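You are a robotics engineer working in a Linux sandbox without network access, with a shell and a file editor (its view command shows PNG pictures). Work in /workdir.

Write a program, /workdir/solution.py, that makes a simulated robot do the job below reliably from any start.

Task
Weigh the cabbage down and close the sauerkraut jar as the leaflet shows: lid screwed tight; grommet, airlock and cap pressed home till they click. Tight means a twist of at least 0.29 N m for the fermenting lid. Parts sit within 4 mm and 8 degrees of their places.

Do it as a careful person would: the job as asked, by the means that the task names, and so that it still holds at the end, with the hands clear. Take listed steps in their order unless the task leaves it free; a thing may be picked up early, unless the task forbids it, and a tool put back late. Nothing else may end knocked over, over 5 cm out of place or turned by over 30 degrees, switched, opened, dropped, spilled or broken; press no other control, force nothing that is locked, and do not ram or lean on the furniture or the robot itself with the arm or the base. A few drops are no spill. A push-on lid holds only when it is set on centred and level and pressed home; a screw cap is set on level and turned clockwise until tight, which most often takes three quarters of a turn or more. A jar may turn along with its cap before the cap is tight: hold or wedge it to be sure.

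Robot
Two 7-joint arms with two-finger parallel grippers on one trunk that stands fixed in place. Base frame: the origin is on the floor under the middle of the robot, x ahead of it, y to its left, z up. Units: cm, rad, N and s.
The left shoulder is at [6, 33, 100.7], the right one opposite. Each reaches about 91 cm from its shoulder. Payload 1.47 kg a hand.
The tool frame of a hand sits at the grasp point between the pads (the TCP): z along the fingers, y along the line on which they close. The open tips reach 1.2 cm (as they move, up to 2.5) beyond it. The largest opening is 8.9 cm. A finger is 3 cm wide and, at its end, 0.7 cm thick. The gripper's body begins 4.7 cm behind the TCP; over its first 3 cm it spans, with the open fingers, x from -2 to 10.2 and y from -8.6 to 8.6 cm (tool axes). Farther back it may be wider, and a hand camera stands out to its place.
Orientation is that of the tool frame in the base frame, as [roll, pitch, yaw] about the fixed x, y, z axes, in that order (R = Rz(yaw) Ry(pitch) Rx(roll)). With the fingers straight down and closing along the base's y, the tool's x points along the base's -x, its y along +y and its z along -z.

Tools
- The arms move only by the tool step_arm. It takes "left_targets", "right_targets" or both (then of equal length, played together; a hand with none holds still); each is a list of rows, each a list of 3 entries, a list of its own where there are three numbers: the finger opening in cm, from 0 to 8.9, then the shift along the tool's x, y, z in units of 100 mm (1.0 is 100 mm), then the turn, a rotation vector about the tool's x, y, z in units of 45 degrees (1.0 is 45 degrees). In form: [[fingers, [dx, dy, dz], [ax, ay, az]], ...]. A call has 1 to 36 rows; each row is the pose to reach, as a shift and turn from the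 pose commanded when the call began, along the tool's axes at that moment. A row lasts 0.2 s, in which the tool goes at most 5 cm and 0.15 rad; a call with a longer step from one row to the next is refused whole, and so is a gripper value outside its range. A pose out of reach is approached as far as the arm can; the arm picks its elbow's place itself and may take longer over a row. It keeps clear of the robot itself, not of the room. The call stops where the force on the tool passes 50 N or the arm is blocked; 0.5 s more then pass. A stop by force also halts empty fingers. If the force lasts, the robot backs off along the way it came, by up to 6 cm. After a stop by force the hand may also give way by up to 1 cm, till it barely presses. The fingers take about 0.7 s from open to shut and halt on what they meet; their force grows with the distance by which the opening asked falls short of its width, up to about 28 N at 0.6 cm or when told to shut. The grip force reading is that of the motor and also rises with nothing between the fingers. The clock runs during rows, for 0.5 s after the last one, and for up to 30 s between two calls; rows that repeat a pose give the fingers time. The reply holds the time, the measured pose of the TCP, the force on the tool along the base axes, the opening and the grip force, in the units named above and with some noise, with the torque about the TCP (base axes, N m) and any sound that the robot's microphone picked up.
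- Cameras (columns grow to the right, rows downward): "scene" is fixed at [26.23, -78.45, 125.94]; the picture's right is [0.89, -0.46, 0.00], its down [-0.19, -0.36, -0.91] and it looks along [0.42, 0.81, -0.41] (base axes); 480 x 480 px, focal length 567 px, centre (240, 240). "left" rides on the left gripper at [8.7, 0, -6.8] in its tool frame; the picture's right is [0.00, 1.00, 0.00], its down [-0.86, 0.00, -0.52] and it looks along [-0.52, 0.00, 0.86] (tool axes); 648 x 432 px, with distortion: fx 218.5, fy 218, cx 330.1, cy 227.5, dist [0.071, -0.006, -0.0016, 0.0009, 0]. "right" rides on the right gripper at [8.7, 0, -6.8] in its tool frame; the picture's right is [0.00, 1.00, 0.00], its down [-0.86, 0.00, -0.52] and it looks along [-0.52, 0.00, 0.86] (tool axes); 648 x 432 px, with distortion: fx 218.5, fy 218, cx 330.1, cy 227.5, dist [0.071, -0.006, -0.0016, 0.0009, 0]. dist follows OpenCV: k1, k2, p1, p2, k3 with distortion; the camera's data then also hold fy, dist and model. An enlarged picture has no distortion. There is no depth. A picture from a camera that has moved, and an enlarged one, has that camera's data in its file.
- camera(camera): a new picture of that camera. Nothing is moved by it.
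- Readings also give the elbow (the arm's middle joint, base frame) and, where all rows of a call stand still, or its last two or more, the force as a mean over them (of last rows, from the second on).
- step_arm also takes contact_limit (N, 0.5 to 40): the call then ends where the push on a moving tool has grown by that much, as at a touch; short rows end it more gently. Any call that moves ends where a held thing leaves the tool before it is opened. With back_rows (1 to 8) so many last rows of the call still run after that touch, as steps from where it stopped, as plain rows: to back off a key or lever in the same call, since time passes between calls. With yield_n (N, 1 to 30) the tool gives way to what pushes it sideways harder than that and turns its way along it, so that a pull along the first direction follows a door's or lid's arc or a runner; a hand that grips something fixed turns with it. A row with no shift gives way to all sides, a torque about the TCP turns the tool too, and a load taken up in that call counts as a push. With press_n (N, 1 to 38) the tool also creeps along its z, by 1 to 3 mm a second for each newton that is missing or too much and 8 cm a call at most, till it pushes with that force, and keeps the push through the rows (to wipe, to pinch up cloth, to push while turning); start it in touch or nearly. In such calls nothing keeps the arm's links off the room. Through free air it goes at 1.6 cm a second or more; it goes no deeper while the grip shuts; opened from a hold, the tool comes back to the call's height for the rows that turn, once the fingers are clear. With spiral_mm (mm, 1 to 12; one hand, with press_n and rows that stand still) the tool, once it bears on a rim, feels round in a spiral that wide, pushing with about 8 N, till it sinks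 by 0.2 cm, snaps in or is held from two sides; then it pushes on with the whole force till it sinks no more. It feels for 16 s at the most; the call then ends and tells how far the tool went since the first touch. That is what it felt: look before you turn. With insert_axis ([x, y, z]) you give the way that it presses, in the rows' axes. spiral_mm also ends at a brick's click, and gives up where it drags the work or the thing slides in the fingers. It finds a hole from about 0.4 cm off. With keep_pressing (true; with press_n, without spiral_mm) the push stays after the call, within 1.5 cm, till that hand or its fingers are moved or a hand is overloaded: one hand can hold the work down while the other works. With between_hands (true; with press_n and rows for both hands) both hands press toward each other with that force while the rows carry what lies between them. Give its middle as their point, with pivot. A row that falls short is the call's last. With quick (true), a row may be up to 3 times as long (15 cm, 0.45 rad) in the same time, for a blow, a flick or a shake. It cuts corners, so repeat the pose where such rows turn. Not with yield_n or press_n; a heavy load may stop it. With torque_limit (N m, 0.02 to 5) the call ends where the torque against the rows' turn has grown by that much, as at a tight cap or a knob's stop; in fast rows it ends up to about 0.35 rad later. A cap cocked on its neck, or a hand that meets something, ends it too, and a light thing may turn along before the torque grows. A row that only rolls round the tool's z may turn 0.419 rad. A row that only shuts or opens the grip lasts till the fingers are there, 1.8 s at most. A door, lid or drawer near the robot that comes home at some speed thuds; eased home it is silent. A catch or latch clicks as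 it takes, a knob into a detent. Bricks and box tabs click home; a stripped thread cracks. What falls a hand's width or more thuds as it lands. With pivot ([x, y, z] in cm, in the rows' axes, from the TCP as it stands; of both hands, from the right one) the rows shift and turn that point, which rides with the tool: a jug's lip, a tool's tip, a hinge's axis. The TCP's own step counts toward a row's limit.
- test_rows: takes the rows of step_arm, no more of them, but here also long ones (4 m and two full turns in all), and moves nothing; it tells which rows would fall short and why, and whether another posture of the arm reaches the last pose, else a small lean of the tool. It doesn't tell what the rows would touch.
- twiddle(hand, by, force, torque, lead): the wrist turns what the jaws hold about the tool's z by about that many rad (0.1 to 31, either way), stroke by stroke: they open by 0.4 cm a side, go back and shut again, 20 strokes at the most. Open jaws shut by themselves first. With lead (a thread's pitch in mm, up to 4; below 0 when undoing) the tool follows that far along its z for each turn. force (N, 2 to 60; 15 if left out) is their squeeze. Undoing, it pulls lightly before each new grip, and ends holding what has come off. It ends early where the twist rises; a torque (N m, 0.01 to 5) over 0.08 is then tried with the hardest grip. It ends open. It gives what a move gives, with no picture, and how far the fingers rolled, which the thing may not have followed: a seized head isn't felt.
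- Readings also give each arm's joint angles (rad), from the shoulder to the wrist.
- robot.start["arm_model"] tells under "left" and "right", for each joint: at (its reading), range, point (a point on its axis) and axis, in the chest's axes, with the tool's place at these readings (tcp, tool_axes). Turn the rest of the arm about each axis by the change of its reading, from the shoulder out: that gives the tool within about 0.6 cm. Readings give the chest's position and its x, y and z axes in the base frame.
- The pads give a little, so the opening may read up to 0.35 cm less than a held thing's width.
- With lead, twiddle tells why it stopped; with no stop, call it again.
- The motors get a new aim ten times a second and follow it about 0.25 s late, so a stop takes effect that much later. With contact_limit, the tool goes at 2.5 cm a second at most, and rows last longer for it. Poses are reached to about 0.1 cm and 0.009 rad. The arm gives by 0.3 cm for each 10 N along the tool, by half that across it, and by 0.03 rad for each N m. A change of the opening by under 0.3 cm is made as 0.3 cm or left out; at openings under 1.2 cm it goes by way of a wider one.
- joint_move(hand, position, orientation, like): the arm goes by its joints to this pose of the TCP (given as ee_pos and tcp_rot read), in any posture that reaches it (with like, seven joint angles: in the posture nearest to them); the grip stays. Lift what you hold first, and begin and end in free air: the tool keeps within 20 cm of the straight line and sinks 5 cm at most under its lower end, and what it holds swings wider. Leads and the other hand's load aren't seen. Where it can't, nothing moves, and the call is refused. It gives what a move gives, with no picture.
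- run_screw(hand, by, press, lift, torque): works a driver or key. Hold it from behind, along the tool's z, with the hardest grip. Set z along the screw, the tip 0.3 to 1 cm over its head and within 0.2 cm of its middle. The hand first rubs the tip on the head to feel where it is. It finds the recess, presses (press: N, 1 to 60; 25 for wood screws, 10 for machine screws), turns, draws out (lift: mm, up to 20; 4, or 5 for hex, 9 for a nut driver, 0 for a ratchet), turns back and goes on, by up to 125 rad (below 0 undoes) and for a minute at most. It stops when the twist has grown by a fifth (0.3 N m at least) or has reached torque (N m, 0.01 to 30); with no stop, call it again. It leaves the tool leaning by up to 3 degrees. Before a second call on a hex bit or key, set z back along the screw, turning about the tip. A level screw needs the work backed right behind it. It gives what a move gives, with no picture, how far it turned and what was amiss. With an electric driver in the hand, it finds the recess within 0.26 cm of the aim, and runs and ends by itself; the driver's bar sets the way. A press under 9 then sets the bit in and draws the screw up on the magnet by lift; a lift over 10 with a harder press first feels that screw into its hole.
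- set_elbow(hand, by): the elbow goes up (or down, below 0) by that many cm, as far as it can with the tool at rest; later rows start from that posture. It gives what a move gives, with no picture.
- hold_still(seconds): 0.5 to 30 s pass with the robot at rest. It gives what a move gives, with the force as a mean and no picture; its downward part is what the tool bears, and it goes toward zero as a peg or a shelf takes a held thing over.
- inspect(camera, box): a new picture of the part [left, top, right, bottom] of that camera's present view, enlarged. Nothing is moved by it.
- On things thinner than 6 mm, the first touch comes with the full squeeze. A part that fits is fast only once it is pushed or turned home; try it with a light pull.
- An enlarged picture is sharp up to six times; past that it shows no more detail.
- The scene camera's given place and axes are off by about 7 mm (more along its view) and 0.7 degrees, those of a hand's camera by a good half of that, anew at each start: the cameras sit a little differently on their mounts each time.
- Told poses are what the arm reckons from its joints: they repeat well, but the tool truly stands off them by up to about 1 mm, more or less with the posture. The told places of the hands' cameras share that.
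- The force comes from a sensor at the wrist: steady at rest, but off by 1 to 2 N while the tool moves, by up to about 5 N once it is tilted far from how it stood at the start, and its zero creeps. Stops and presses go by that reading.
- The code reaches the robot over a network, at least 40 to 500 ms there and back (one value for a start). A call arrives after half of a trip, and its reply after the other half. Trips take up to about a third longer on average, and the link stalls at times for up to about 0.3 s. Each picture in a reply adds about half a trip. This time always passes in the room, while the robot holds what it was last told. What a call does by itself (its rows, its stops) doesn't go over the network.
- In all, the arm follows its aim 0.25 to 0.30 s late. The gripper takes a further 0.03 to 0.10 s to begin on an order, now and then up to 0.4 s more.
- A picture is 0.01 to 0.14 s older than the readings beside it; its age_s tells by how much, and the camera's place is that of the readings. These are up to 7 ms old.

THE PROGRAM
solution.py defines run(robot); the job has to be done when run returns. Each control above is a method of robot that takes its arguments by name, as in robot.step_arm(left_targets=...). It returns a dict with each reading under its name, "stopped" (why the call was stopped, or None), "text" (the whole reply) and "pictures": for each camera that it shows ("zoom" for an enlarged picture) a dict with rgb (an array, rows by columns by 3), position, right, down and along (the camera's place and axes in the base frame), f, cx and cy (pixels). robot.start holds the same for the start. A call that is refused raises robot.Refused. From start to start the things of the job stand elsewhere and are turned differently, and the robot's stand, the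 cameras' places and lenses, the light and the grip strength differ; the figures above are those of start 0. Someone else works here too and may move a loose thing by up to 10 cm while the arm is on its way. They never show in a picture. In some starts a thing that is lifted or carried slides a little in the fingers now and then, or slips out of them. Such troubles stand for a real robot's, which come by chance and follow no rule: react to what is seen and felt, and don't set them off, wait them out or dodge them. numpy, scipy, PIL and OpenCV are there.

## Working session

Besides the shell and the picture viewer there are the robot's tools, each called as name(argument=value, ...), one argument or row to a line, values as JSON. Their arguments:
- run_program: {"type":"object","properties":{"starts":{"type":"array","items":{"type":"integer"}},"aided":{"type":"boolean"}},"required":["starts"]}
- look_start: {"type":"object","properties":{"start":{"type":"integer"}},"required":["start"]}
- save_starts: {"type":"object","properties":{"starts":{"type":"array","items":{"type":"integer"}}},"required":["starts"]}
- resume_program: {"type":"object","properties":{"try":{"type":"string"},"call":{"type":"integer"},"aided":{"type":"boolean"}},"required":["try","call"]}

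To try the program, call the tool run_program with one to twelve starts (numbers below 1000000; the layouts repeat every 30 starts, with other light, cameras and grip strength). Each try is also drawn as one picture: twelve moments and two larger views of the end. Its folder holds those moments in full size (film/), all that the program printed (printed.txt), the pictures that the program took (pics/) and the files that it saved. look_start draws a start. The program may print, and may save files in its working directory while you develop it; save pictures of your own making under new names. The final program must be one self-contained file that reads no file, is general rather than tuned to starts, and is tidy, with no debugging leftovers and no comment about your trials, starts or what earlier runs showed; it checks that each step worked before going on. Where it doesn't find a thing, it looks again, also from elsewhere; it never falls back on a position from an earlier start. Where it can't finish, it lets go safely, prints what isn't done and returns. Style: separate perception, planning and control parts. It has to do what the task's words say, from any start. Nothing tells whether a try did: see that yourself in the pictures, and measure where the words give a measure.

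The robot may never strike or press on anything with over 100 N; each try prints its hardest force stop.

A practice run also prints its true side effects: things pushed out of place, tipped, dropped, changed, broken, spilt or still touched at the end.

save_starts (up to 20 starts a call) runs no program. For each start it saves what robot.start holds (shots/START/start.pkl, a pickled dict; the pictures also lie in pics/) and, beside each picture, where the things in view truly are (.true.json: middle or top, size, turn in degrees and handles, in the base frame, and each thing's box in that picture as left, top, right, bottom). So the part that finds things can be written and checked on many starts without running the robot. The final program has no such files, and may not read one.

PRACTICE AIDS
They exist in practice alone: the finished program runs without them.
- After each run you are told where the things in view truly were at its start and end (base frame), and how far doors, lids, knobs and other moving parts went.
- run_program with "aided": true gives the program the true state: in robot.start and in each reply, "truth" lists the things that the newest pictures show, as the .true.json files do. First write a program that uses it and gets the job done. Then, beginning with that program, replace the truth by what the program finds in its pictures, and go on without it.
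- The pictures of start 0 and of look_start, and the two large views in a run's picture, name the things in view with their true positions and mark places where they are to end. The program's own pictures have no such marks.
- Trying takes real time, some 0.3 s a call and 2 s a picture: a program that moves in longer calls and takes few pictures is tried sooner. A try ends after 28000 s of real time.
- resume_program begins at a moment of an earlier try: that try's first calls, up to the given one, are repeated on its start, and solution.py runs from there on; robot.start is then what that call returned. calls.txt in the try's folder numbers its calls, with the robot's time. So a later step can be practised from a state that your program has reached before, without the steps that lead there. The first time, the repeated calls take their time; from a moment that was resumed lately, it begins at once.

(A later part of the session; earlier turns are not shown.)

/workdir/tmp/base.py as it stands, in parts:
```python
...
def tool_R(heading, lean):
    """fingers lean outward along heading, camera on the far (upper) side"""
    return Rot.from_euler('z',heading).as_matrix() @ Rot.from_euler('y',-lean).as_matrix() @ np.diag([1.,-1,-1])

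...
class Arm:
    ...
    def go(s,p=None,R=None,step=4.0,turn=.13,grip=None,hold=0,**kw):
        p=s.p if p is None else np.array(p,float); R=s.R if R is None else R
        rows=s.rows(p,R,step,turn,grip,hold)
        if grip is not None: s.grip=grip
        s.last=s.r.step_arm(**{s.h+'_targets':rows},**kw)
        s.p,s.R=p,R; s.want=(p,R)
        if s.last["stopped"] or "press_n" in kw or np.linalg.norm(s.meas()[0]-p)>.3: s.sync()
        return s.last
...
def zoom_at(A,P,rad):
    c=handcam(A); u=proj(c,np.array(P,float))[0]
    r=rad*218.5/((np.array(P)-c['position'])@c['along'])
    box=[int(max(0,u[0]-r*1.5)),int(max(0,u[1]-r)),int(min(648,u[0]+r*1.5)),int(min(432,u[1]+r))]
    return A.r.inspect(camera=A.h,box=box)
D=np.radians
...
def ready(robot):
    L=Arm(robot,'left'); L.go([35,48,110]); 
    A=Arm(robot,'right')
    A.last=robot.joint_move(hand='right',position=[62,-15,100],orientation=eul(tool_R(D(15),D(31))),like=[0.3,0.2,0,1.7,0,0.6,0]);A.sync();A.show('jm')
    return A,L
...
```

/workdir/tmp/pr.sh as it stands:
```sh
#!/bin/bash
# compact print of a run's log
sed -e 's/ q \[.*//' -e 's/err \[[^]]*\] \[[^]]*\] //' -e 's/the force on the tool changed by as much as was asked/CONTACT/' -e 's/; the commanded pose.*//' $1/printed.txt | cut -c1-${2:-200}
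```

```bash
cd /workdir; tmp/pr.sh runs/021_start0 150 | grep -v 'stops so far: .\x27\]$'
```

```text
start t 192.8 p [81.4  -8.97 93.5 ] F [-0.6, -0.8, 0.0] T [0.0, -0.01, 0.02] w 2.11 28.5 STOP
      ['stopped in row 11 (right hand): CONTACT']
press 5 t 195.0 p [81.33 -9.04 92.79] F [1.1, 0.4, 1.3] T [-0.08, -0.02, -0.03] w 2.11 28.1 
press 8 t 197.2 p [81.34 -9.02 92.78] F [0.3, 0.0, 7.4] T [-0.08, 0.01, -0.04] w 2.11 27.9 
press 1 t 199.4 p [81.33 -9.04 92.79] F [0.4, 0.1, 0.6] T [-0.04, -0.04, -0.03] w 2.11 27.9 
  depth 1.0 t 200.6 p [81.3  -9.06 92.78] F [3.5, 1.3, 8.0] T [-0.12, -0.1, -0.07] w 2.11 27.8 
         [3.142, -0.548, 0.002] [3.32, 1.05, 7.84]
  depth 2.0 t 201.9 p [81.32 -9.05 92.77] F [1.4, -0.5, 16.8] T [-0.09, -0.08, -0.03] w 2.11 28.0 
         [-3.138, -0.545, 0.0] [1.13, -0.47, 16.39]
  depth 3.0 t 203.1 p [81.31 -9.05 92.76] F [1.2, -0.1, 24.5] T [-0.09, -0.11, -0.04] w 2.11 28.2 
         [-3.14, -0.548, 0.004] [1.21, -0.13, 24.27]
  depth 0.2 t 204.8 p [81.32 -9.07 92.55] F [-1.3, 0.6, 1.6] T [-0.05, -0.04, -0.03] w 2.11 27.6 STOP
      ['stops so far: 1', 'stopped in row 3 (right hand): the arm was blocked']
         [3.141, -0.545, 0.009] [1.9, 0.19, 41.58]
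   TRUE rubber grommet [81.5, -9.0, 89.7] -67.0 0 [88.7, 90.6]
   TRUE sauerkraut jar [81.5, -9.0, 81.3] -94.0 0 [75.0, 87.6]
   SOUND step_arm heard: snap
open t 206.3 p [81.41 -9.08 92.49] F [0.0, 0.8, 1.9] T [-0.04, -0.02, -0.03] w 3.36 0.1 
      ['heard: snap', 'stops so far: 1']
up3 t 207.9 p [81.43 -9.08 95.21] F [-0.3, 0.2, 0.2] T [-0.05, -0.02, -0.02] w 3.36 0.1 
      ['stops so far: 1']
down t 218.4 p [ 73.81 -30.83  83.22] F [0.0, 0.3, -0.3] T [-0.05, -0.01, -0.02] w 5.44 0.0 
      ['stops so far: 1']
grip t 220.0 p [ 73.8  -30.81  83.21] F [0.1, 0.1, -0.1] T [-0.03, 0.0, -0.01] w 3.36 26.8 
      ['stops so far: 1']
lift t 221.2 p [ 73.83 -30.83  86.22] F [-0.4, 0.4, -0.3] T [-0.06, -0.05, -0.04] w 3.36 27.5 
      ['stops so far: 1']
  held {'name': 'airlock cup', 'centre': [74.0, -30.8, 82.0], 'size': [3.4, 3.4, 7.3], 'yaw': -90.0, 'tilt': 0, 'foot_top_z': [78.3, 85.6]}
   held 0
over t 225.7 p [81.31 -9.07 98.87] F [-0.2, 0.4, 0.0] T [-0.07, 0.0, -0.02] w 3.36 27.3 
      ['stops so far: 1']
touch t 231.8 p [81.35 -9.08 96.52] F [-0.3, 0.3, 1.0] T [-0.09, -0.03, -0.03] w 3.36 27.2 STOP
      ['stops so far: 1', 'stopped in row 28 (right hand): CONTACT']
   TRUE airlock cup [81.5, -9.0, 92.3] -90.0 0 [88.6, 95.9]
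  depth 1.0 t 234.5 p [81.32 -9.06 96.5 ] F [0.7, -0.1, 7.8] T [-0.1, -0.09, -0.03] w 3.36 26.7 
      ['stops so far: 1']
         [3.136, -0.543, 0.176] [0.87, 0.15, 7.59]
  depth 1.5 t 235.7 p [81.25 -9.1  96.51] F [1.9, 0.9, 11.9] T [-0.09, -0.11, -0.04] w 3.36 27.0 
      ['stops so far: 1']
         [3.138, -0.548, 0.176] [1.73, 0.83, 11.81]
  depth 2.0 t 236.9 p [81.28 -9.11 96.5 ] F [0.3, 0.3, 16.2] T [-0.17, -0.02, -0.05] w 3.36 27.1 
      ['stops so far: 1']
         [3.141, -0.545, 0.175] [0.26, 0.09, 15.88]
  depth 2.5 t 238.1 p [81.27 -9.1  96.5 ] F [1.6, 0.5, 19.9] T [-0.1, -0.05, -0.03] w 3.36 27.1 
      ['stops so far: 1']
         [3.138, -0.545, 0.177] [1.54, 0.51, 19.68]
  depth 2.8 t 239.2 p [81.26 -9.1  96.49] F [0.6, 0.1, 22.6] T [-0.11, 0.0, -0.03] w 3.36 27.5 
      ['stops so far: 1']
         [3.138, -0.546, 0.177] [0.47, 0.11, 22.4]
  depth 3.1 t 240.4 p [81.26 -9.08 96.48] F [1.3, 0.1, 24.4] T [-0.14, -0.09, -0.05] w 3.36 27.6 
      ['stops so far: 1']
         [3.135, -0.546, 0.178] [1.17, -0.01, 24.44]
   SOUND step_arm heard: snap
  depth 3.4 t 241.6 p [81.29 -9.1  96.37] F [2.6, 0.6, 26.1] T [-0.14, -0.18, 0.0] w 3.36 26.9 
      ['heard: snap', 'stops so far: 1']
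         [3.135, -0.548, 0.18] [2.52, 0.59, 26.24]
   TRUE airlock cup [81.5, -9.0, 92.1] -90.0 1 [88.5, 95.8]
   TRUE sauerkraut jar [81.5, -9.0, 81.3] -94.0 0 [75.0, 87.6]
unload t 243.3 p [81.34 -9.08 96.37] F [0.4, 0.4, 0.7] T [-0.23, -0.11, -0.02] w 3.36 27.6 
      ['stops so far: 1']
open t 244.7 p [81.26 -9.03 96.38] F [-0.4, 0.6, -0.2] T [-0.1, -0.07, -0.05] w 4.96 0.0 
      ['stops so far: 1']
up4 t 246.3 p [ 81.28  -9.11 100.16] F [0.0, 0.5, -0.1] T [-0.07, 0.0, -0.04] w 4.96 0.0 
      ['stops so far: 1']
   TRUE rubber grommet [81.5, -9.0, 89.6] -67.0 0 [88.7, 90.6]
   TRUE airlock cup [81.5, -9.0, 92.2] -90.0 0 [88.5, 95.8]
   TRUE sauerkraut jar [81.5, -9.0, 81.3] -94.0 0 [75.0, 87.6]
down t 257.7 p [ 66.37 -31.2   77.97] F [0.1, 0.2, 0.1] T [-0.05, 0.03, -0.02] w 5.95 0.0 
      ['stops so far: 1']
grip t 259.2 p [ 66.38 -31.2   77.99] F [-0.2, 0.4, 0.1] T [-0.06, -0.01, -0.04] w 4.03 27.5 
      ['stops so far: 1']
lift t 260.4 p [ 66.36 -31.22  80.96] F [0.2, 0.4, 0.2] T [-0.08, 0.04, -0.04] w 4.03 27.0 
      ['stops so far: 1']
  held {'name': 'dust cap', 'centre': [66.4, -31.2, 78.6], 'size': [4.1, 4.1, 1.2], 'yaw': -90.0, 'tilt': 0, 'foot_top_z': [78.0, 79.2]}
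   held 0
over t 265.4 p [81.33 -9.   99.36] F [-0.4, 0.6, 0.1] T [-0.1, -0.01, -0.07] w 4.03 26.9 
      ['stops so far: 1']
touch t 267.7 p [81.36 -8.97 98.78] F [-0.3, 0.3, 1.0] T [-0.06, -0.06, -0.03] w 4.03 27.3 STOP
      ['stops so far: 1', 'stopped in row 9 (right hand): CONTACT']
   TRUE dust cap [81.4, -8.9, 96.4] -90.0 0 [95.8, 97.0]
  depth 0.5 t 270.4 p [81.32 -8.97 98.77] F [0.6, 0.2, 3.9] T [-0.09, -0.16, -0.04] w 4.03 26.9 
      ['stops so far: 1']
         [3.14, -0.546, 0.176] [0.85, 0.48, 3.87]
  depth 1.0 t 271.6 p [81.31 -8.99 98.77] F [1.3, 1.0, 8.2] T [-0.16, -0.16, -0.05] w 4.03 27.3 
      ['stops so far: 1']
         [-3.14, -0.548, 0.174] [1.31, 1.04, 7.8]
  depth 1.3 t 272.8 p [81.31 -8.97 98.76] F [2.0, 1.0, 10.1] T [-0.17, -0.25, -0.08] w 4.03 27.3 
      ['stops so far: 1']
         [3.138, -0.548, 0.176] [1.91, 0.9, 10.03]
  depth 1.6 t 273.9 p [81.31 -8.95 98.75] F [1.2, 0.6, 12.8] T [-0.24, -0.2, -0.07] w 4.03 27.3 
      ['stops so far: 1']
         [3.135, -0.55, 0.178] [1.05, 0.58, 12.75]
  depth 1.9 t 275.1 p [81.3  -8.94 98.75] F [0.2, 0.6, 15.4] T [-0.34, -0.17, -0.08] w 4.03 27.6 
      ['stops so far: 1']
         [3.133, -0.552, 0.179] [0.32, 0.46, 15.24]
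  depth 2.2 t 276.3 p [81.3  -8.94 98.75] F [1.7, 1.2, 17.3] T [-0.3, -0.2, -0.07] w 4.03 27.2 
      ['stops so far: 1']
         [3.133, -0.55, 0.18] [2.18, 1.23, 17.12]
  depth 2.5 t 277.5 p [81.28 -8.93 98.74] F [2.2, 1.0, 19.7] T [-0.37, -0.19, -0.06] w 4.03 27.1 
      ['stops so far: 1']
         [3.131, -0.553, 0.181] [2.03, 1.08, 19.72]
  depth 2.8 t 278.7 p [81.3  -8.94 98.71] F [1.3, 0.5, 22.4] T [-0.38, -0.15, -0.05] w 4.03 27.3 
      ['stops so far: 1']
         [3.129, -0.546, 0.183] [1.06, 0.62, 22.11]
  depth 3.1 t 279.9 p [81.27 -8.88 98.63] F [0.3, 0.1, 24.4] T [-0.4, -0.14, -0.04] w 4.03 27.5 
      ['stops so far: 1']
         [3.128, -0.546, 0.184] [0.3, 0.19, 24.2]
  depth 3.4 t 281.1 p [81.25 -8.87 98.52] F [-0.3, -0.1, 26.3] T [-0.45, -0.12, -0.03] w 4.06 27.9 
      ['stops so far: 1']
         [3.126, -0.548, 0.185] [-0.31, 0.08, 25.81]
  depth 0.3 t 282.8 p [81.29 -8.89 98.5 ] F [-0.5, 1.3, 1.3] T [-0.14, 0.03, -0.08] w 4.06 28.4 STOP
      ['stops so far: 2', 'stopped in row 3 (right hand): the arm was blocked']
         [3.119, -0.546, 0.19] [2.76, 1.28, 27.07]
   TRUE dust cap [81.4, -9.0, 96.3] -91.0 6 [95.3, 97.2]
   TRUE sauerkraut jar [81.5, -9.0, 81.3] -94.0 0 [75.0, 87.6]
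open t 284.3 p [81.31 -8.86 98.42] F [0.1, 0.2, 0.0] T [-0.05, 0.02, -0.02] w 5.47 0.0 
      ['stops so far: 2']
   TRUE airlock cup [81.5, -9.0, 92.2] -90.0 0 [88.5, 95.8]
   TRUE dust cap [81.5, -9.1, 95.6] -94.0 0 [95.0, 96.2]grep: warning: stray \ before x
```

```bash
cd /workdir
ls runs/006_start11/pics | grep png | tr '\n' ' '; echo; ls runs/010_start11/pics | grep png | tr '\n' ' '; cat tmp/sheet.py
```

```text
000_left.png 000_right.png 000_scene.png 004_zoom.png 005_zoom.png 006_zoom.png 007_zoom.png 008_zoom.png 012_right.png 013_zoom.png 018_zoom.png 023_zoom.png 027_zoom.png 032_zoom.png 037_zoom.png 042_zoom.png 046_zoom.png 051_zoom.png 053_zoom.png 055_zoom.png 056_zoom.png 057_zoom.png 058_zoom.png 059_zoom.png 
000_left.png 000_right.png 000_scene.png 014_right.png 020_scene.png 021_zoom.png 032_right.png 035_scene.png 036_right.png 040_scene.png 041_zoom.png 056_scene.png 068_right.png 071_scene.png 075_scene.png 076_zoom.png 084_scene.png 085_right.png 088_right.png 089_scene.png 091_scene.png 094_scene.png 096_zoom.png import sys,cv2,numpy as np,glob
# sheet.py out cols width files...
out,cols,w=sys.argv[1],int(sys.argv[2]),int(sys.argv[3]); fs=sys.argv[4:]
ims=[]
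for f in fs:
    i=cv2.imread(f); i=cv2.resize(i,(w,int(i.shape[0]*w/i.shape[1])),interpolation=cv2.INTER_AREA)
    cv2.putText(i,f.split('/')[-1][:-4],(3,14),0,.5,(0,255,255),1); ims.append(i)
rows=[]
for k in range(0,len(ims),cols):
    r=ims[k:k+cols]; h=max(i.shape[0] for i in r)
    r=[np.pad(i,((0,h-i.shape[0]),(0,0),(0,0))) for i in r]+[np.zeros((h,w,3),np.uint8)]*(cols-len(r))
    rows.append(np.hstack(r))
cv2.imwrite(out,np.vstack(rows))
```

```bash
cd /workdir/runs/006_start11/pics; python3 ../../../tmp/sheet.py ../../../tmp/s.png 3 540 012_right.png 013_zoom.png 018_zoom.png 023_zoom.png 027_zoom.png 032_zoom.png 037_zoom.png 042_zoom.png 046_zoom.png 051_zoom.png 053_zoom.png 055_zoom.png
```

```text
(no output)
```

View /workdir/tmp/s.png

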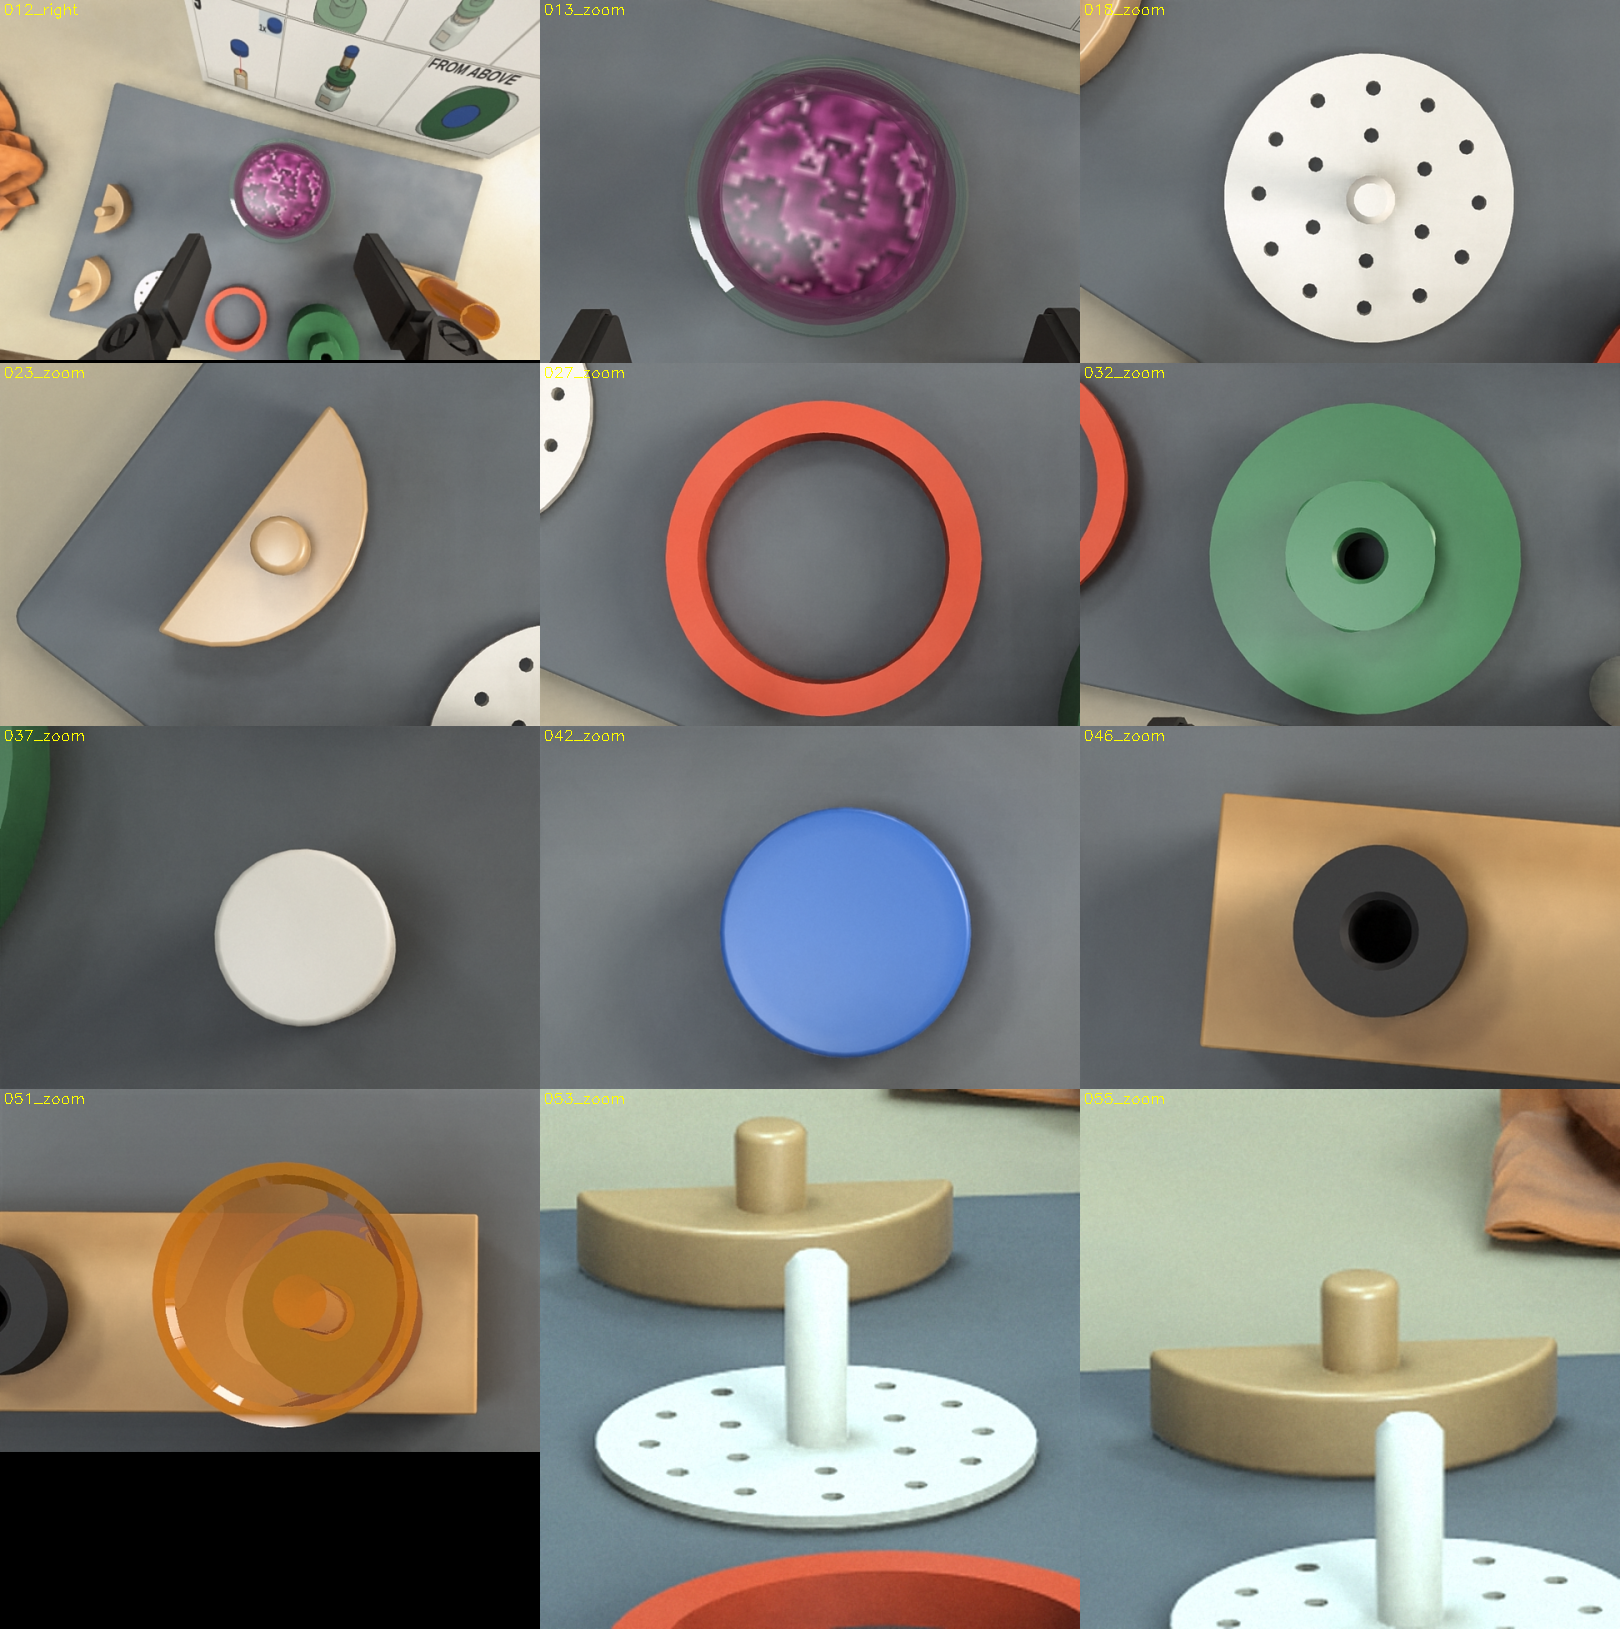

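```bash
cd /workdir; ls runs/017_start0/pics runs/012_start0/pics runs/015_start0/pics | grep -E 'zoom.png|:' | tr '\n' ' '; python3 tmp/sheet.py tmp/s.png 4 400 runs/010_start11/pics/{014_right,032_right,036_right,068_right}.png $(ls runs/017_start0/pics/*zoom.png | head -12)
```

```text
runs/012_start0/pics: 024_zoom.png 029_zoom.png 030_zoom.png 058_zoom.png 064_zoom.png 144_zoom.png runs/015_start0/pics: 172_zoom.png 174_zoom.png 177_zoom.png 199_zoom.png 203_zoom.png runs/017_start0/pics: 196_zoom.png 211_zoom.png 213_zoom.png 218_zoom.png 219_zoom.png 238_zoom.png 239_zoom.png 253_zoom.png 261_zoom.png 266_zoom.png 267_zoom.png 280_zoom.png 288_zoom.png 301_zoom.png 
```

View /workdir/tmp/s.png

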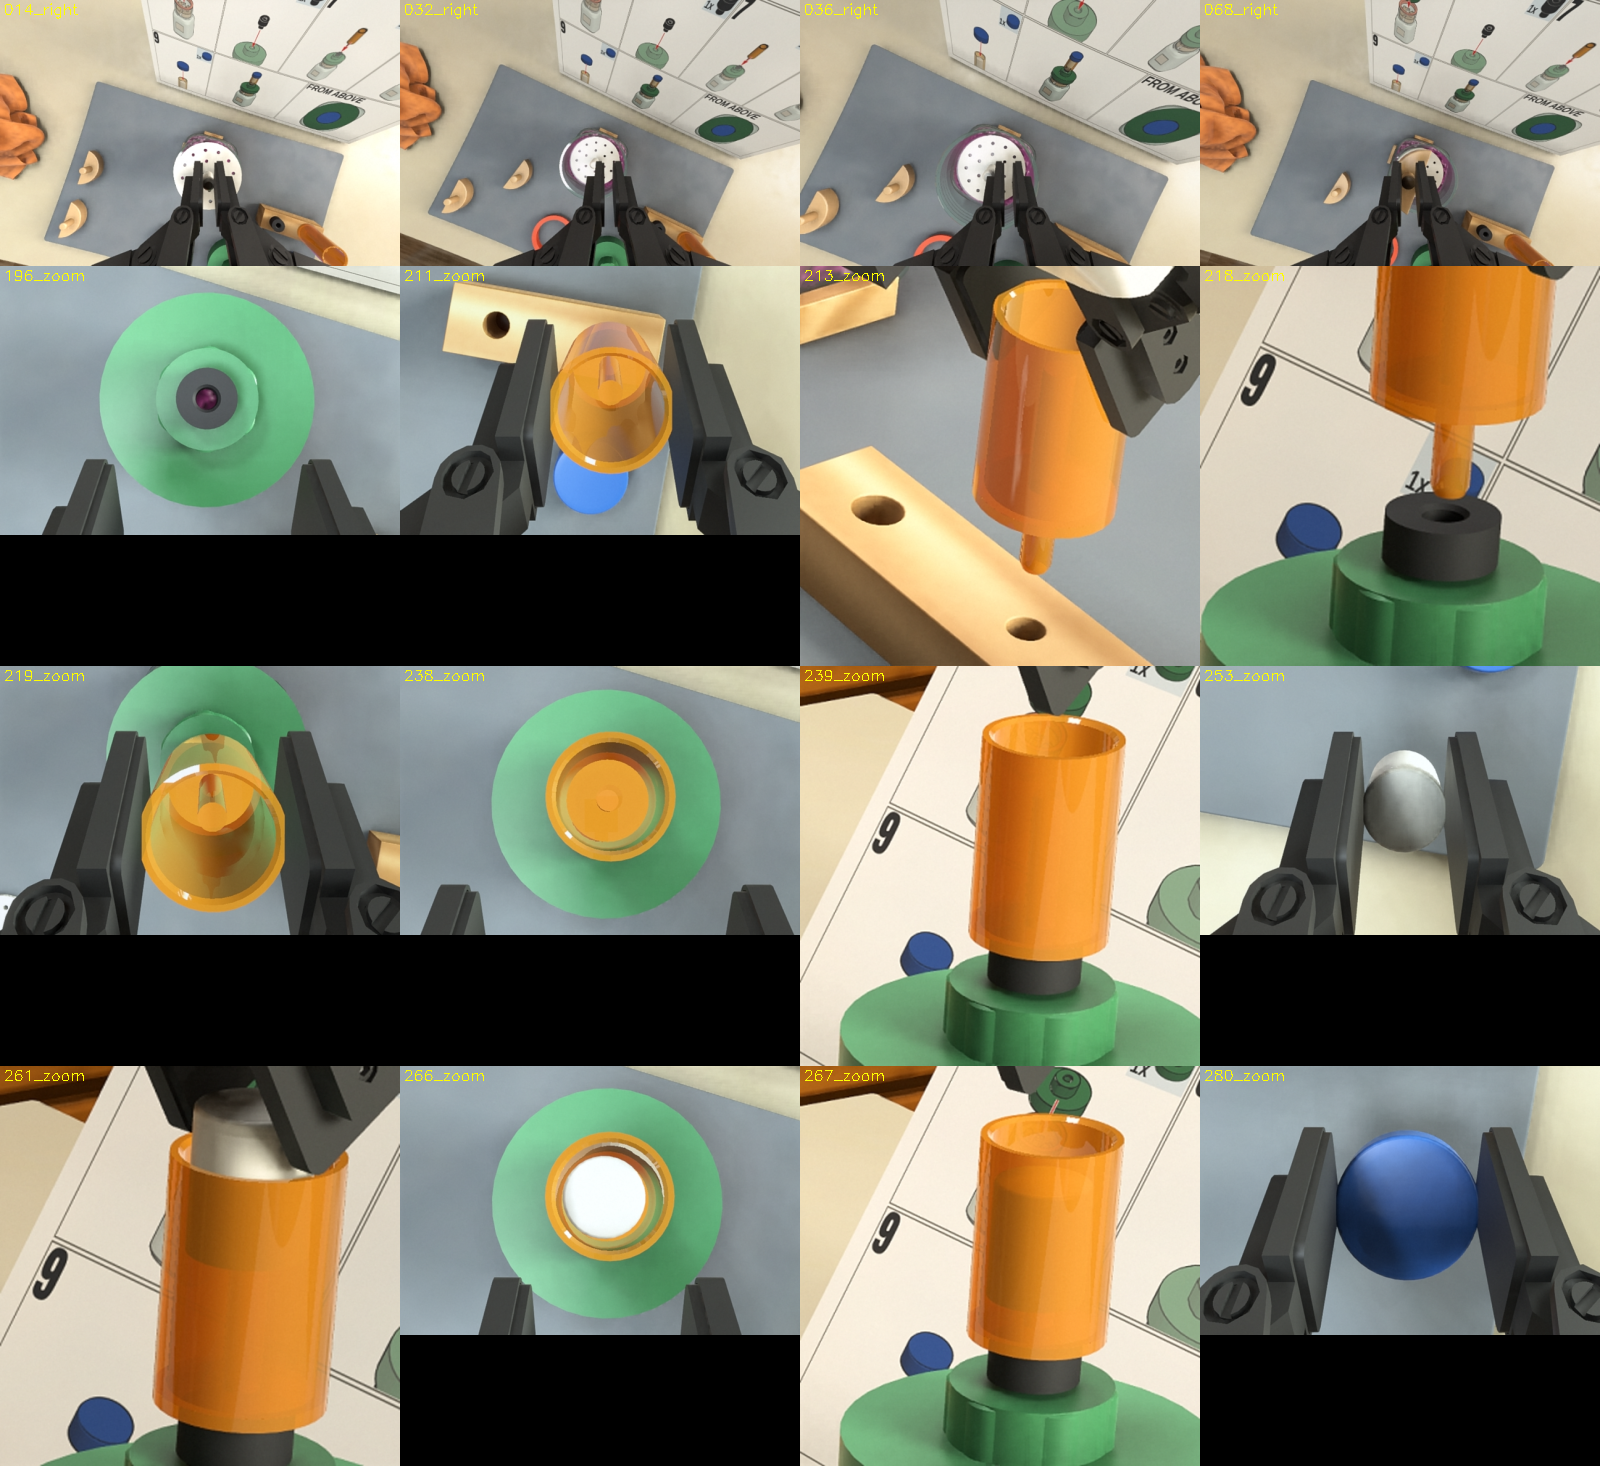

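```bash
cd /workdir; cat tmp/base.py > solution.py; cat >> solution.py <<'EOF'

def run(robot):
    A,L=ready(robot); data=[]
    def keep(tag,r):
        k=list(r['pictures'])[0]; data.append(dict(tag=tag,pic=r['pictures'][k],truth=r.get('truth'),**{n:r[n] for n in r if n.startswith('right_')}))
    def over(P,h,d,lean=31):
        R=tool_R(D(h),D(lean)); cam=np.array(P,float)-d*(R@[-.5165,0,.8563]); A.go(cam-R@[8.62,0,-6.82],R,hold=1)
    A.go([57,-12,105],tool_R(0,D(31))); keep('survey',robot.camera(camera='right'))
    T={t['name']+('2' if t['name']=='half weight' and t['centre'][0]>68 else ''):t for t in robot.camera(camera='scene')['truth']}
    keep('f8.9',robot.inspect(camera='right',box=[174,250,474,432]))
    A.go(grip=4,hold=3); keep('f4',robot.inspect(camera='right',box=[230,250,430,383]))
    A.go(grip=1.5,hold=3); keep('f1.5',robot.inspect(camera='right',box=[250,250,410,357]))
    A.go([50,-12,103],grip=8.9,hold=3); keep('survey',robot.camera(camera='right'))
    for name,h,rad,dist in (('sauerkraut jar',17,6,17),('sauerkraut jar',17,9,24),('half weight2',34,5,20),('half weight',34,5,20),('press disc',25,5,19),('sealing ring',20,5.5,21),('fermenting lid',10,6,19),('float bell',5,3,19),('dust cap',0,3.2,21),('airlock cup',0,3,16),('rubber grommet',0,3,20)):
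        t=T[name]; P=[*t['centre'][:2],t['foot_top_z'][1]]
        over(P,h,dist); keep(name,zoom_at(A,P,rad))
        if name in('half weight','sauerkraut jar','dust cap'): keep('wide',robot.camera(camera='right'))
    pickle.dump(data,open('data.pkl','wb'))
EOF
```

```text
(no output)
```

run_program(
  starts=[2,3,5,7,8,13],
  aided=true,
)

```text
start 2: the program ran to its end; ended at 35 s after 38 calls; force stops 0; side effects: none; picture: runs/022_start2/film.png
truly, at the start (base frame, cm): press disc middle [62.5, 3.5, 76.7], turned -90.0 degrees; half weight middle [62.5, 12.4, 76.5], turned -90.0 degrees; half weight middle [73.0, 12.4, 76.5], turned -90.0 degrees; sealing ring middle [62.5, -7.6, 75.4], turned -90.0 degrees; float bell middle [60.0, -29.0, 76.5], turned -90.0 degrees; fermenting lid middle [62.5, -19.8, 76.6], turned -90.0 degrees; rubber grommet middle [74.0, -25.0, 77.4], turned -90.0 degrees; airlock cup middle [74.0, -30.8, 78.9], turned -90.0 degrees; dust cap middle [66.5, -31.2, 75.6], turned -90.0 degrees
truly, at the end (base frame, cm): press disc middle [62.5, 3.5, 76.7], turned -90.0 degrees; half weight middle [62.5, 12.4, 76.5], turned -90.0 degrees; half weight middle [73.0, 12.4, 76.5], turned -90.0 degrees; sealing ring middle [62.5, -7.6, 75.4], turned -90.0 degrees; float bell middle [60.0, -29.0, 76.5], turned -90.0 degrees; fermenting lid middle [62.5, -19.8, 76.6], turned -90.0 degrees; rubber grommet middle [74.0, -25.0, 77.4], turned -90.0 degrees; airlock cup middle [74.0, -30.8, 78.9], turned -90.0 degrees; dust cap middle [66.5, -31.2, 75.6], turned -90.0 degrees; slate slab middle [73.5, -9.0, 75.7], turned -90.0 degrees; sauerkraut jar middle [81.5, -9.0, 81.3], turned -90.0 degrees; airlock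 leaflet middle [104.0, 1.4, 87.3], turned -92.0 degrees
jm t 6.5 p [ 62.07 -14.97  99.98] F [0.0, 0.1, 0.0] T [-0.01, -0.01, -0.01] w 8.88 0.0

start 3: the program ran to its end; ended at 35 s after 38 calls; force stops 0; side effects: none; picture: runs/022_start3/film.png
truly, at the start (base frame, cm): press disc middle [62.5, 3.5, 76.7], turned -90.0 degrees; half weight middle [62.5, 12.4, 76.5], turned -90.0 degrees; half weight middle [73.0, 12.4, 76.5], turned -90.0 degrees; sealing ring middle [62.5, -7.6, 75.4], turned -90.0 degrees; float bell middle [60.0, -29.0, 76.5], turned -90.0 degrees; fermenting lid middle [62.5, -19.8, 76.6], turned -90.0 degrees; rubber grommet middle [74.0, -25.0, 77.4], turned -90.0 degrees; airlock cup middle [74.0, -30.8, 78.9], turned -90.0 degrees; dust cap middle [66.5, -31.2, 75.6], turned -90.0 degrees; sauerkraut jar middle [81.5, -9.0, 81.3], turned -90.0 degrees; slate slab middle [73.5, -9.0, 75.7], turned -90.0 degrees; orange t-shirt middle [76.1, 34.3, 77.2], its own corners (two of the hem, then the upper outer ends) [[76.6, 26.4, 74.1], [75.7, 33.6, 74.1], [85.9, 39.2, 74.1], [68.4, 28.8, 74.1]], the middle of its top edge [78.3, 42.6, 74.5], 21% lying open
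truly, at the end (base frame, cm): press disc middle [62.5, 3.5, 76.7], turned -90.0 degrees; half weight middle [62.5, 12.4, 76.5], turned -90.0 degrees; half weight middle [73.0, 12.4, 76.5], turned -90.0 degrees; sealing ring middle [62.5, -7.6, 75.4], turned -90.0 degrees; float bell middle [60.0, -29.0, 76.5], turned -90.0 degrees; fermenting lid middle [62.5, -19.8, 76.6], turned -90.0 degrees; rubber grommet middle [74.0, -25.0, 77.4], turned -90.0 degrees; airlock cup middle [74.0, -30.8, 78.9], turned -90.0 degrees; dust cap middle [66.5, -31.2, 75.6], turned -90.0 degrees; slate slab middle [73.5, -9.0, 75.7], turned -90.0 degrees; sauerkraut jar middle [81.5, -9.0, 81.3], turned -90.0 degrees; airlock leaflet middle [103.2, 1.9, 87.3], turned -90.0 degrees
jm t 6.8 p [ 62.06 -15.04 100.03] F [0.6, -0.6, -0.1] T [0.06, 0.07, 0.06] w 8.89 0.1

start 5: the program ran to its end; ended at 37 s after 38 calls; force stops 0; side effects: none; picture: runs/022_start5/film.png
truly, at the start (base frame, cm): press disc middle [62.5, 3.5, 76.7], turned -90.0 degrees; half weight middle [62.5, 12.4, 76.5], turned -90.0 degrees; half weight middle [73.0, 12.4, 76.5], turned -90.0 degrees; sealing ring middle [62.5, -7.6, 75.4], turned -90.0 degrees; float bell middle [60.0, -29.0, 76.5], turned -90.0 degrees; fermenting lid middle [62.5, -19.8, 76.6], turned -90.0 degrees; rubber grommet middle [74.0, -25.0, 77.4], turned -90.0 degrees; airlock cup middle [74.0, -30.8, 78.9], turned -90.0 degrees; dust cap middle [66.5, -31.2, 75.6], turned -90.0 degrees; slate slab middle [73.5, -9.0, 75.7], turned -90.0 degrees
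truly, at the end (base frame, cm): press disc middle [62.5, 3.5, 76.7], turned -90.0 degrees; half weight middle [62.5, 12.4, 76.5], turned -90.0 degrees; half weight middle [73.0, 12.4, 76.5], turned -90.0 degrees; sealing ring middle [62.5, -7.6, 75.4], turned -90.0 degrees; float bell middle [60.0, -29.0, 76.5], turned -90.0 degrees; fermenting lid middle [62.5, -19.8, 76.6], turned -90.0 degrees; rubber grommet middle [74.0, -25.0, 77.4], turned -90.0 degrees; airlock cup middle [74.0, -30.8, 78.9], turned -90.0 degrees; dust cap middle [66.5, -31.2, 75.6], turned -90.0 degrees; slate slab middle [73.5, -9.0, 75.7], turned -90.0 degrees; sauerkraut jar middle [81.5, -9.0, 81.3], turned -90.0 degrees; airlock leaflet middle [105.2, -2.8, 87.3], turned -89.0 degrees
jm t 6.6 p [ 62.05 -15.04  99.98] F [0.0, 1.0, -0.3] T [-0.13, -0.03, -0.07] w 8.87 0.2

start 7: the program ran to its end; ended at 32 s after 38 calls; force stops 0; side effects: none; picture: runs/022_start7/film.png
truly, at the start (base frame, cm): press disc middle [62.5, 3.5, 76.7], turned -90.0 degrees; half weight middle [62.5, 12.4, 76.5], turned -90.0 degrees; half weight middle [73.0, 12.4, 76.5], turned -90.0 degrees; sealing ring middle [62.5, -7.6, 75.4], turned -90.0 degrees; float bell middle [60.0, -29.0, 76.5], turned -90.0 degrees; fermenting lid middle [62.5, -19.8, 76.6], turned -90.0 degrees; rubber grommet middle [74.0, -25.0, 77.4], turned -90.0 degrees; airlock cup middle [74.0, -30.8, 78.9], turned -90.0 degrees; dust cap middle [66.5, -31.2, 75.6], turned -90.0 degrees
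truly, at the end (base frame, cm): press disc middle [62.5, 3.5, 76.7], turned -90.0 degrees; half weight middle [62.5, 12.4, 76.5], turned -90.0 degrees; half weight middle [73.0, 12.4, 76.5], turned -90.0 degrees; sealing ring middle [62.5, -7.6, 75.4], turned -90.0 degrees; float bell middle [60.0, -29.0, 76.5], turned -90.0 degrees; fermenting lid middle [62.5, -19.8, 76.6], turned -90.0 degrees; rubber grommet middle [74.0, -25.0, 77.4], turned -90.0 degrees; airlock cup middle [74.0, -30.8, 78.9], turned -90.0 degrees; dust cap middle [66.5, -31.2, 75.6], turned -90.0 degrees; slate slab middle [73.5, -9.0, 75.7], turned -90.0 degrees; sauerkraut jar middle [81.5, -9.0, 81.3], turned -90.0 degrees; airlock leaflet middle [106.1, -2.6, 87.3], turned -92.0 degrees
jm t 7.4 p [ 61.98 -14.96  99.96] F [0.2, 0.2, 0.1] T [-0.03, 0.03, -0.01] w 8.89 0.0

start 8: the program ran to its end; ended at 34 s after 38 calls; force stops 0; side effects: none; picture: runs/022_start8/film.png
truly, at the start (base frame, cm): press disc middle [62.5, 3.5, 76.7], turned -90.0 degrees; half weight middle [62.5, 12.4, 76.5], turned -90.0 degrees; half weight middle [73.0, 12.4, 76.5], turned -90.0 degrees; sealing ring middle [62.5, -7.6, 75.4], turned -90.0 degrees; float bell middle [60.0, -29.0, 76.5], turned -90.0 degrees; fermenting lid middle [62.5, -19.8, 76.6], turned -90.0 degrees; rubber grommet middle [74.0, -25.0, 77.4], turned -90.0 degrees; airlock cup middle [74.0, -30.8, 78.9], turned -90.0 degrees; dust cap middle [66.5, -31.2, 75.6], turned -90.0 degrees
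truly, at the end (base frame, cm): press disc middle [62.5, 3.5, 76.7], turned -90.0 degrees; half weight middle [62.5, 12.4, 76.5], turned -90.0 degrees; half weight middle [73.0, 12.4, 76.5], turned -90.0 degrees; sealing ring middle [62.5, -7.6, 75.4], turned -90.0 degrees; float bell middle [60.0, -29.0, 76.5], turned -90.0 degrees; fermenting lid middle [62.5, -19.8, 76.6], turned -90.0 degrees; rubber grommet middle [74.0, -25.0, 77.4], turned -90.0 degrees; airlock cup middle [74.0, -30.8, 78.9], turned -90.0 degrees; dust cap middle [66.5, -31.2, 75.6], turned -90.0 degrees; slate slab middle [73.5, -9.0, 75.7], turned -90.0 degrees; sauerkraut jar middle [81.5, -9.0, 81.3], turned -90.0 degrees; airlock leaflet middle [107.3, -6.7, 87.3], turned -91.0 degrees
jm t 6.0 p [ 62.02 -15.01 100.01] F [-0.3, 0.0, 0.3] T [-0.02, -0.02, -0.02] w 8.88 0.0

start 13: the program ran to its end; ended at 44 s after 38 calls; force stops 0; side effects: none; picture: runs/022_start13/film.png
truly, at the start (base frame, cm): press disc middle [62.5, 3.5, 76.7], turned -90.0 degrees; half weight middle [62.5, 12.4, 76.5], turned -90.0 degrees; half weight middle [73.0, 12.4, 76.5], turned -90.0 degrees; sealing ring middle [62.5, -7.6, 75.4], turned -90.0 degrees; float bell middle [60.0, -29.0, 76.5], turned -90.0 degrees; fermenting lid middle [62.5, -19.8, 76.6], turned -90.0 degrees; rubber grommet middle [74.0, -25.0, 77.4], turned -90.0 degrees; airlock cup middle [74.0, -30.8, 78.9], turned -90.0 degrees; dust cap middle [66.5, -31.2, 75.6], turned -90.0 degrees
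truly, at the end (base frame, cm): press disc middle [62.5, 3.5, 76.7], turned -90.0 degrees; half weight middle [62.5, 12.4, 76.5], turned -90.0 degrees; half weight middle [73.0, 12.4, 76.5], turned -90.0 degrees; sealing ring middle [62.5, -7.6, 75.4], turned -90.0 degrees; float bell middle [60.0, -29.0, 76.5], turned -90.0 degrees; fermenting lid middle [62.5, -19.8, 76.6], turned -90.0 degrees; rubber grommet middle [74.0, -25.0, 77.4], turned -90.0 degrees; airlock cup middle [74.0, -30.8, 78.9], turned -90.0 degrees; dust cap middle [66.5, -31.2, 75.6], turned -90.0 degrees; slate slab middle [73.5, -9.0, 75.7], turned -90.0 degrees; sauerkraut jar middle [81.5, -9.0, 81.3], turned -90.0 degrees; airlock leaflet middle [104.9, -6.1, 87.3], turned -82.0 degrees
jm t 7.4 p [ 62.03 -15.04 100.  ] F [0.0, 0.1, 0.6] T [-0.03, 0.03, -0.01] w 8.88 0.2
```

```bash
cd /workdir; cat > tmp/dsheet.py <<'EOF'
import pickle,cv2,numpy as np,sys
def load(s,run='022'): return pickle.load(open(f'/workdir/runs/{run}_start{s}/data.pkl','rb'))
def sheet(ims,cols,w,out='/workdir/tmp/s.png',tags=None):
    o=[]
    for k,i in enumerate(ims):
        i=cv2.resize(np.ascontiguousarray(i[:,:,::-1]),(w,int(i.shape[0]*w/i.shape[1])),interpolation=cv2.INTER_AREA)
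        if tags: cv2.putText(i,str(tags[k]),(3,14),0,.5,(0,255,255),1)
        o.append(i)
    rows=[]
    for k in range(0,len(o),cols):
        r=o[k:k+cols]; h=max(i.shape[0] for i in r)
        rows.append(np.hstack([np.pad(i,((0,h-i.shape[0]),(0,0),(0,0))) for i in r]+[np.zeros((h,w,3),np.uint8)]*(cols-len(r))))
    cv2.imwrite(out,np.vstack(rows))
EOF
python3 -c "
import sys; sys.path.insert(0,'tmp')
from dsheet import *
S=[2,3,5,7,8,13]
D={s:load(s) for s in S}
print([d['tag'] for d in D[2]])
print({k:v for k,v in D[2][0]['pic'].items() if k!='rgb'}); print({k:v for k,v in D[2][1]['pic'].items() if k!='rgb'})
for s in S:
  d=D[s][0]; p=d['pic']
  from scipy.spatial.transform import Rotation as Rot
  R=Rot.from_euler('xyz',d['right_tcp_rot']).as_matrix()
  print(s,p['f'],p['cx'],p['cy'],p['dist'],np.round(R.T@(np.array(p['position'])-d['right_ee_pos']),2),np.round(R.T@p['along'],3))
sheet([D[s][0]['pic']['rgb'] for s in S]+[D[2][k]['pic']['rgb'] for k in (1,2,3)]+[D[s][5]['pic']['rgb'] for s in (2,3,5)],3,540)
"
```

```text
['survey', 'f8.9', 'f4', 'f1.5', 'survey', 'sauerkraut jar', 'wide', 'sauerkraut jar', 'wide', 'half weight2', 'half weight', 'wide', 'press disc', 'sealing ring', 'fermenting lid', 'float bell', 'dust cap', 'wide', 'airlock cup', 'rubber grommet']
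{'position': array([ 60.88, -12.04, 115.42]), 'right': array([ 0.0043, -1.    ,  0.0026]), 'down': array([-1.    , -0.0043, -0.001 ]), 'along': array([ 0.001 , -0.0026, -1.    ]), 'f': 218.5, 'cx': 330.1, 'cy': 227.5, 'fy': 218.0, 'dist': array([ 0.071 , -0.006 , -0.0016,  0.0009,  0.    ]), 'model': 'radial', 'age_s': 0.029}
{'position': array([ 60.91, -12.05, 115.41]), 'right': array([ 0.0047, -1.    ,  0.0027]), 'down': array([-1.0e+00, -4.7e-03, -3.0e-04]), 'along': array([ 3.0e-04, -2.7e-03, -1.0e+00]), 'f': 486.4, 'cx': 337.0, 'cy': -24.0, 'age_s': 0.047}Traceback (most recent call last):
  File "<string>", line 11, in <module>
    R=Rot.from_euler('xyz',d['right_tcp_rot']).as_matrix()
                           ~^^^^^^^^^^^^^^^^^
KeyError: 'right_tcp_rot'
```

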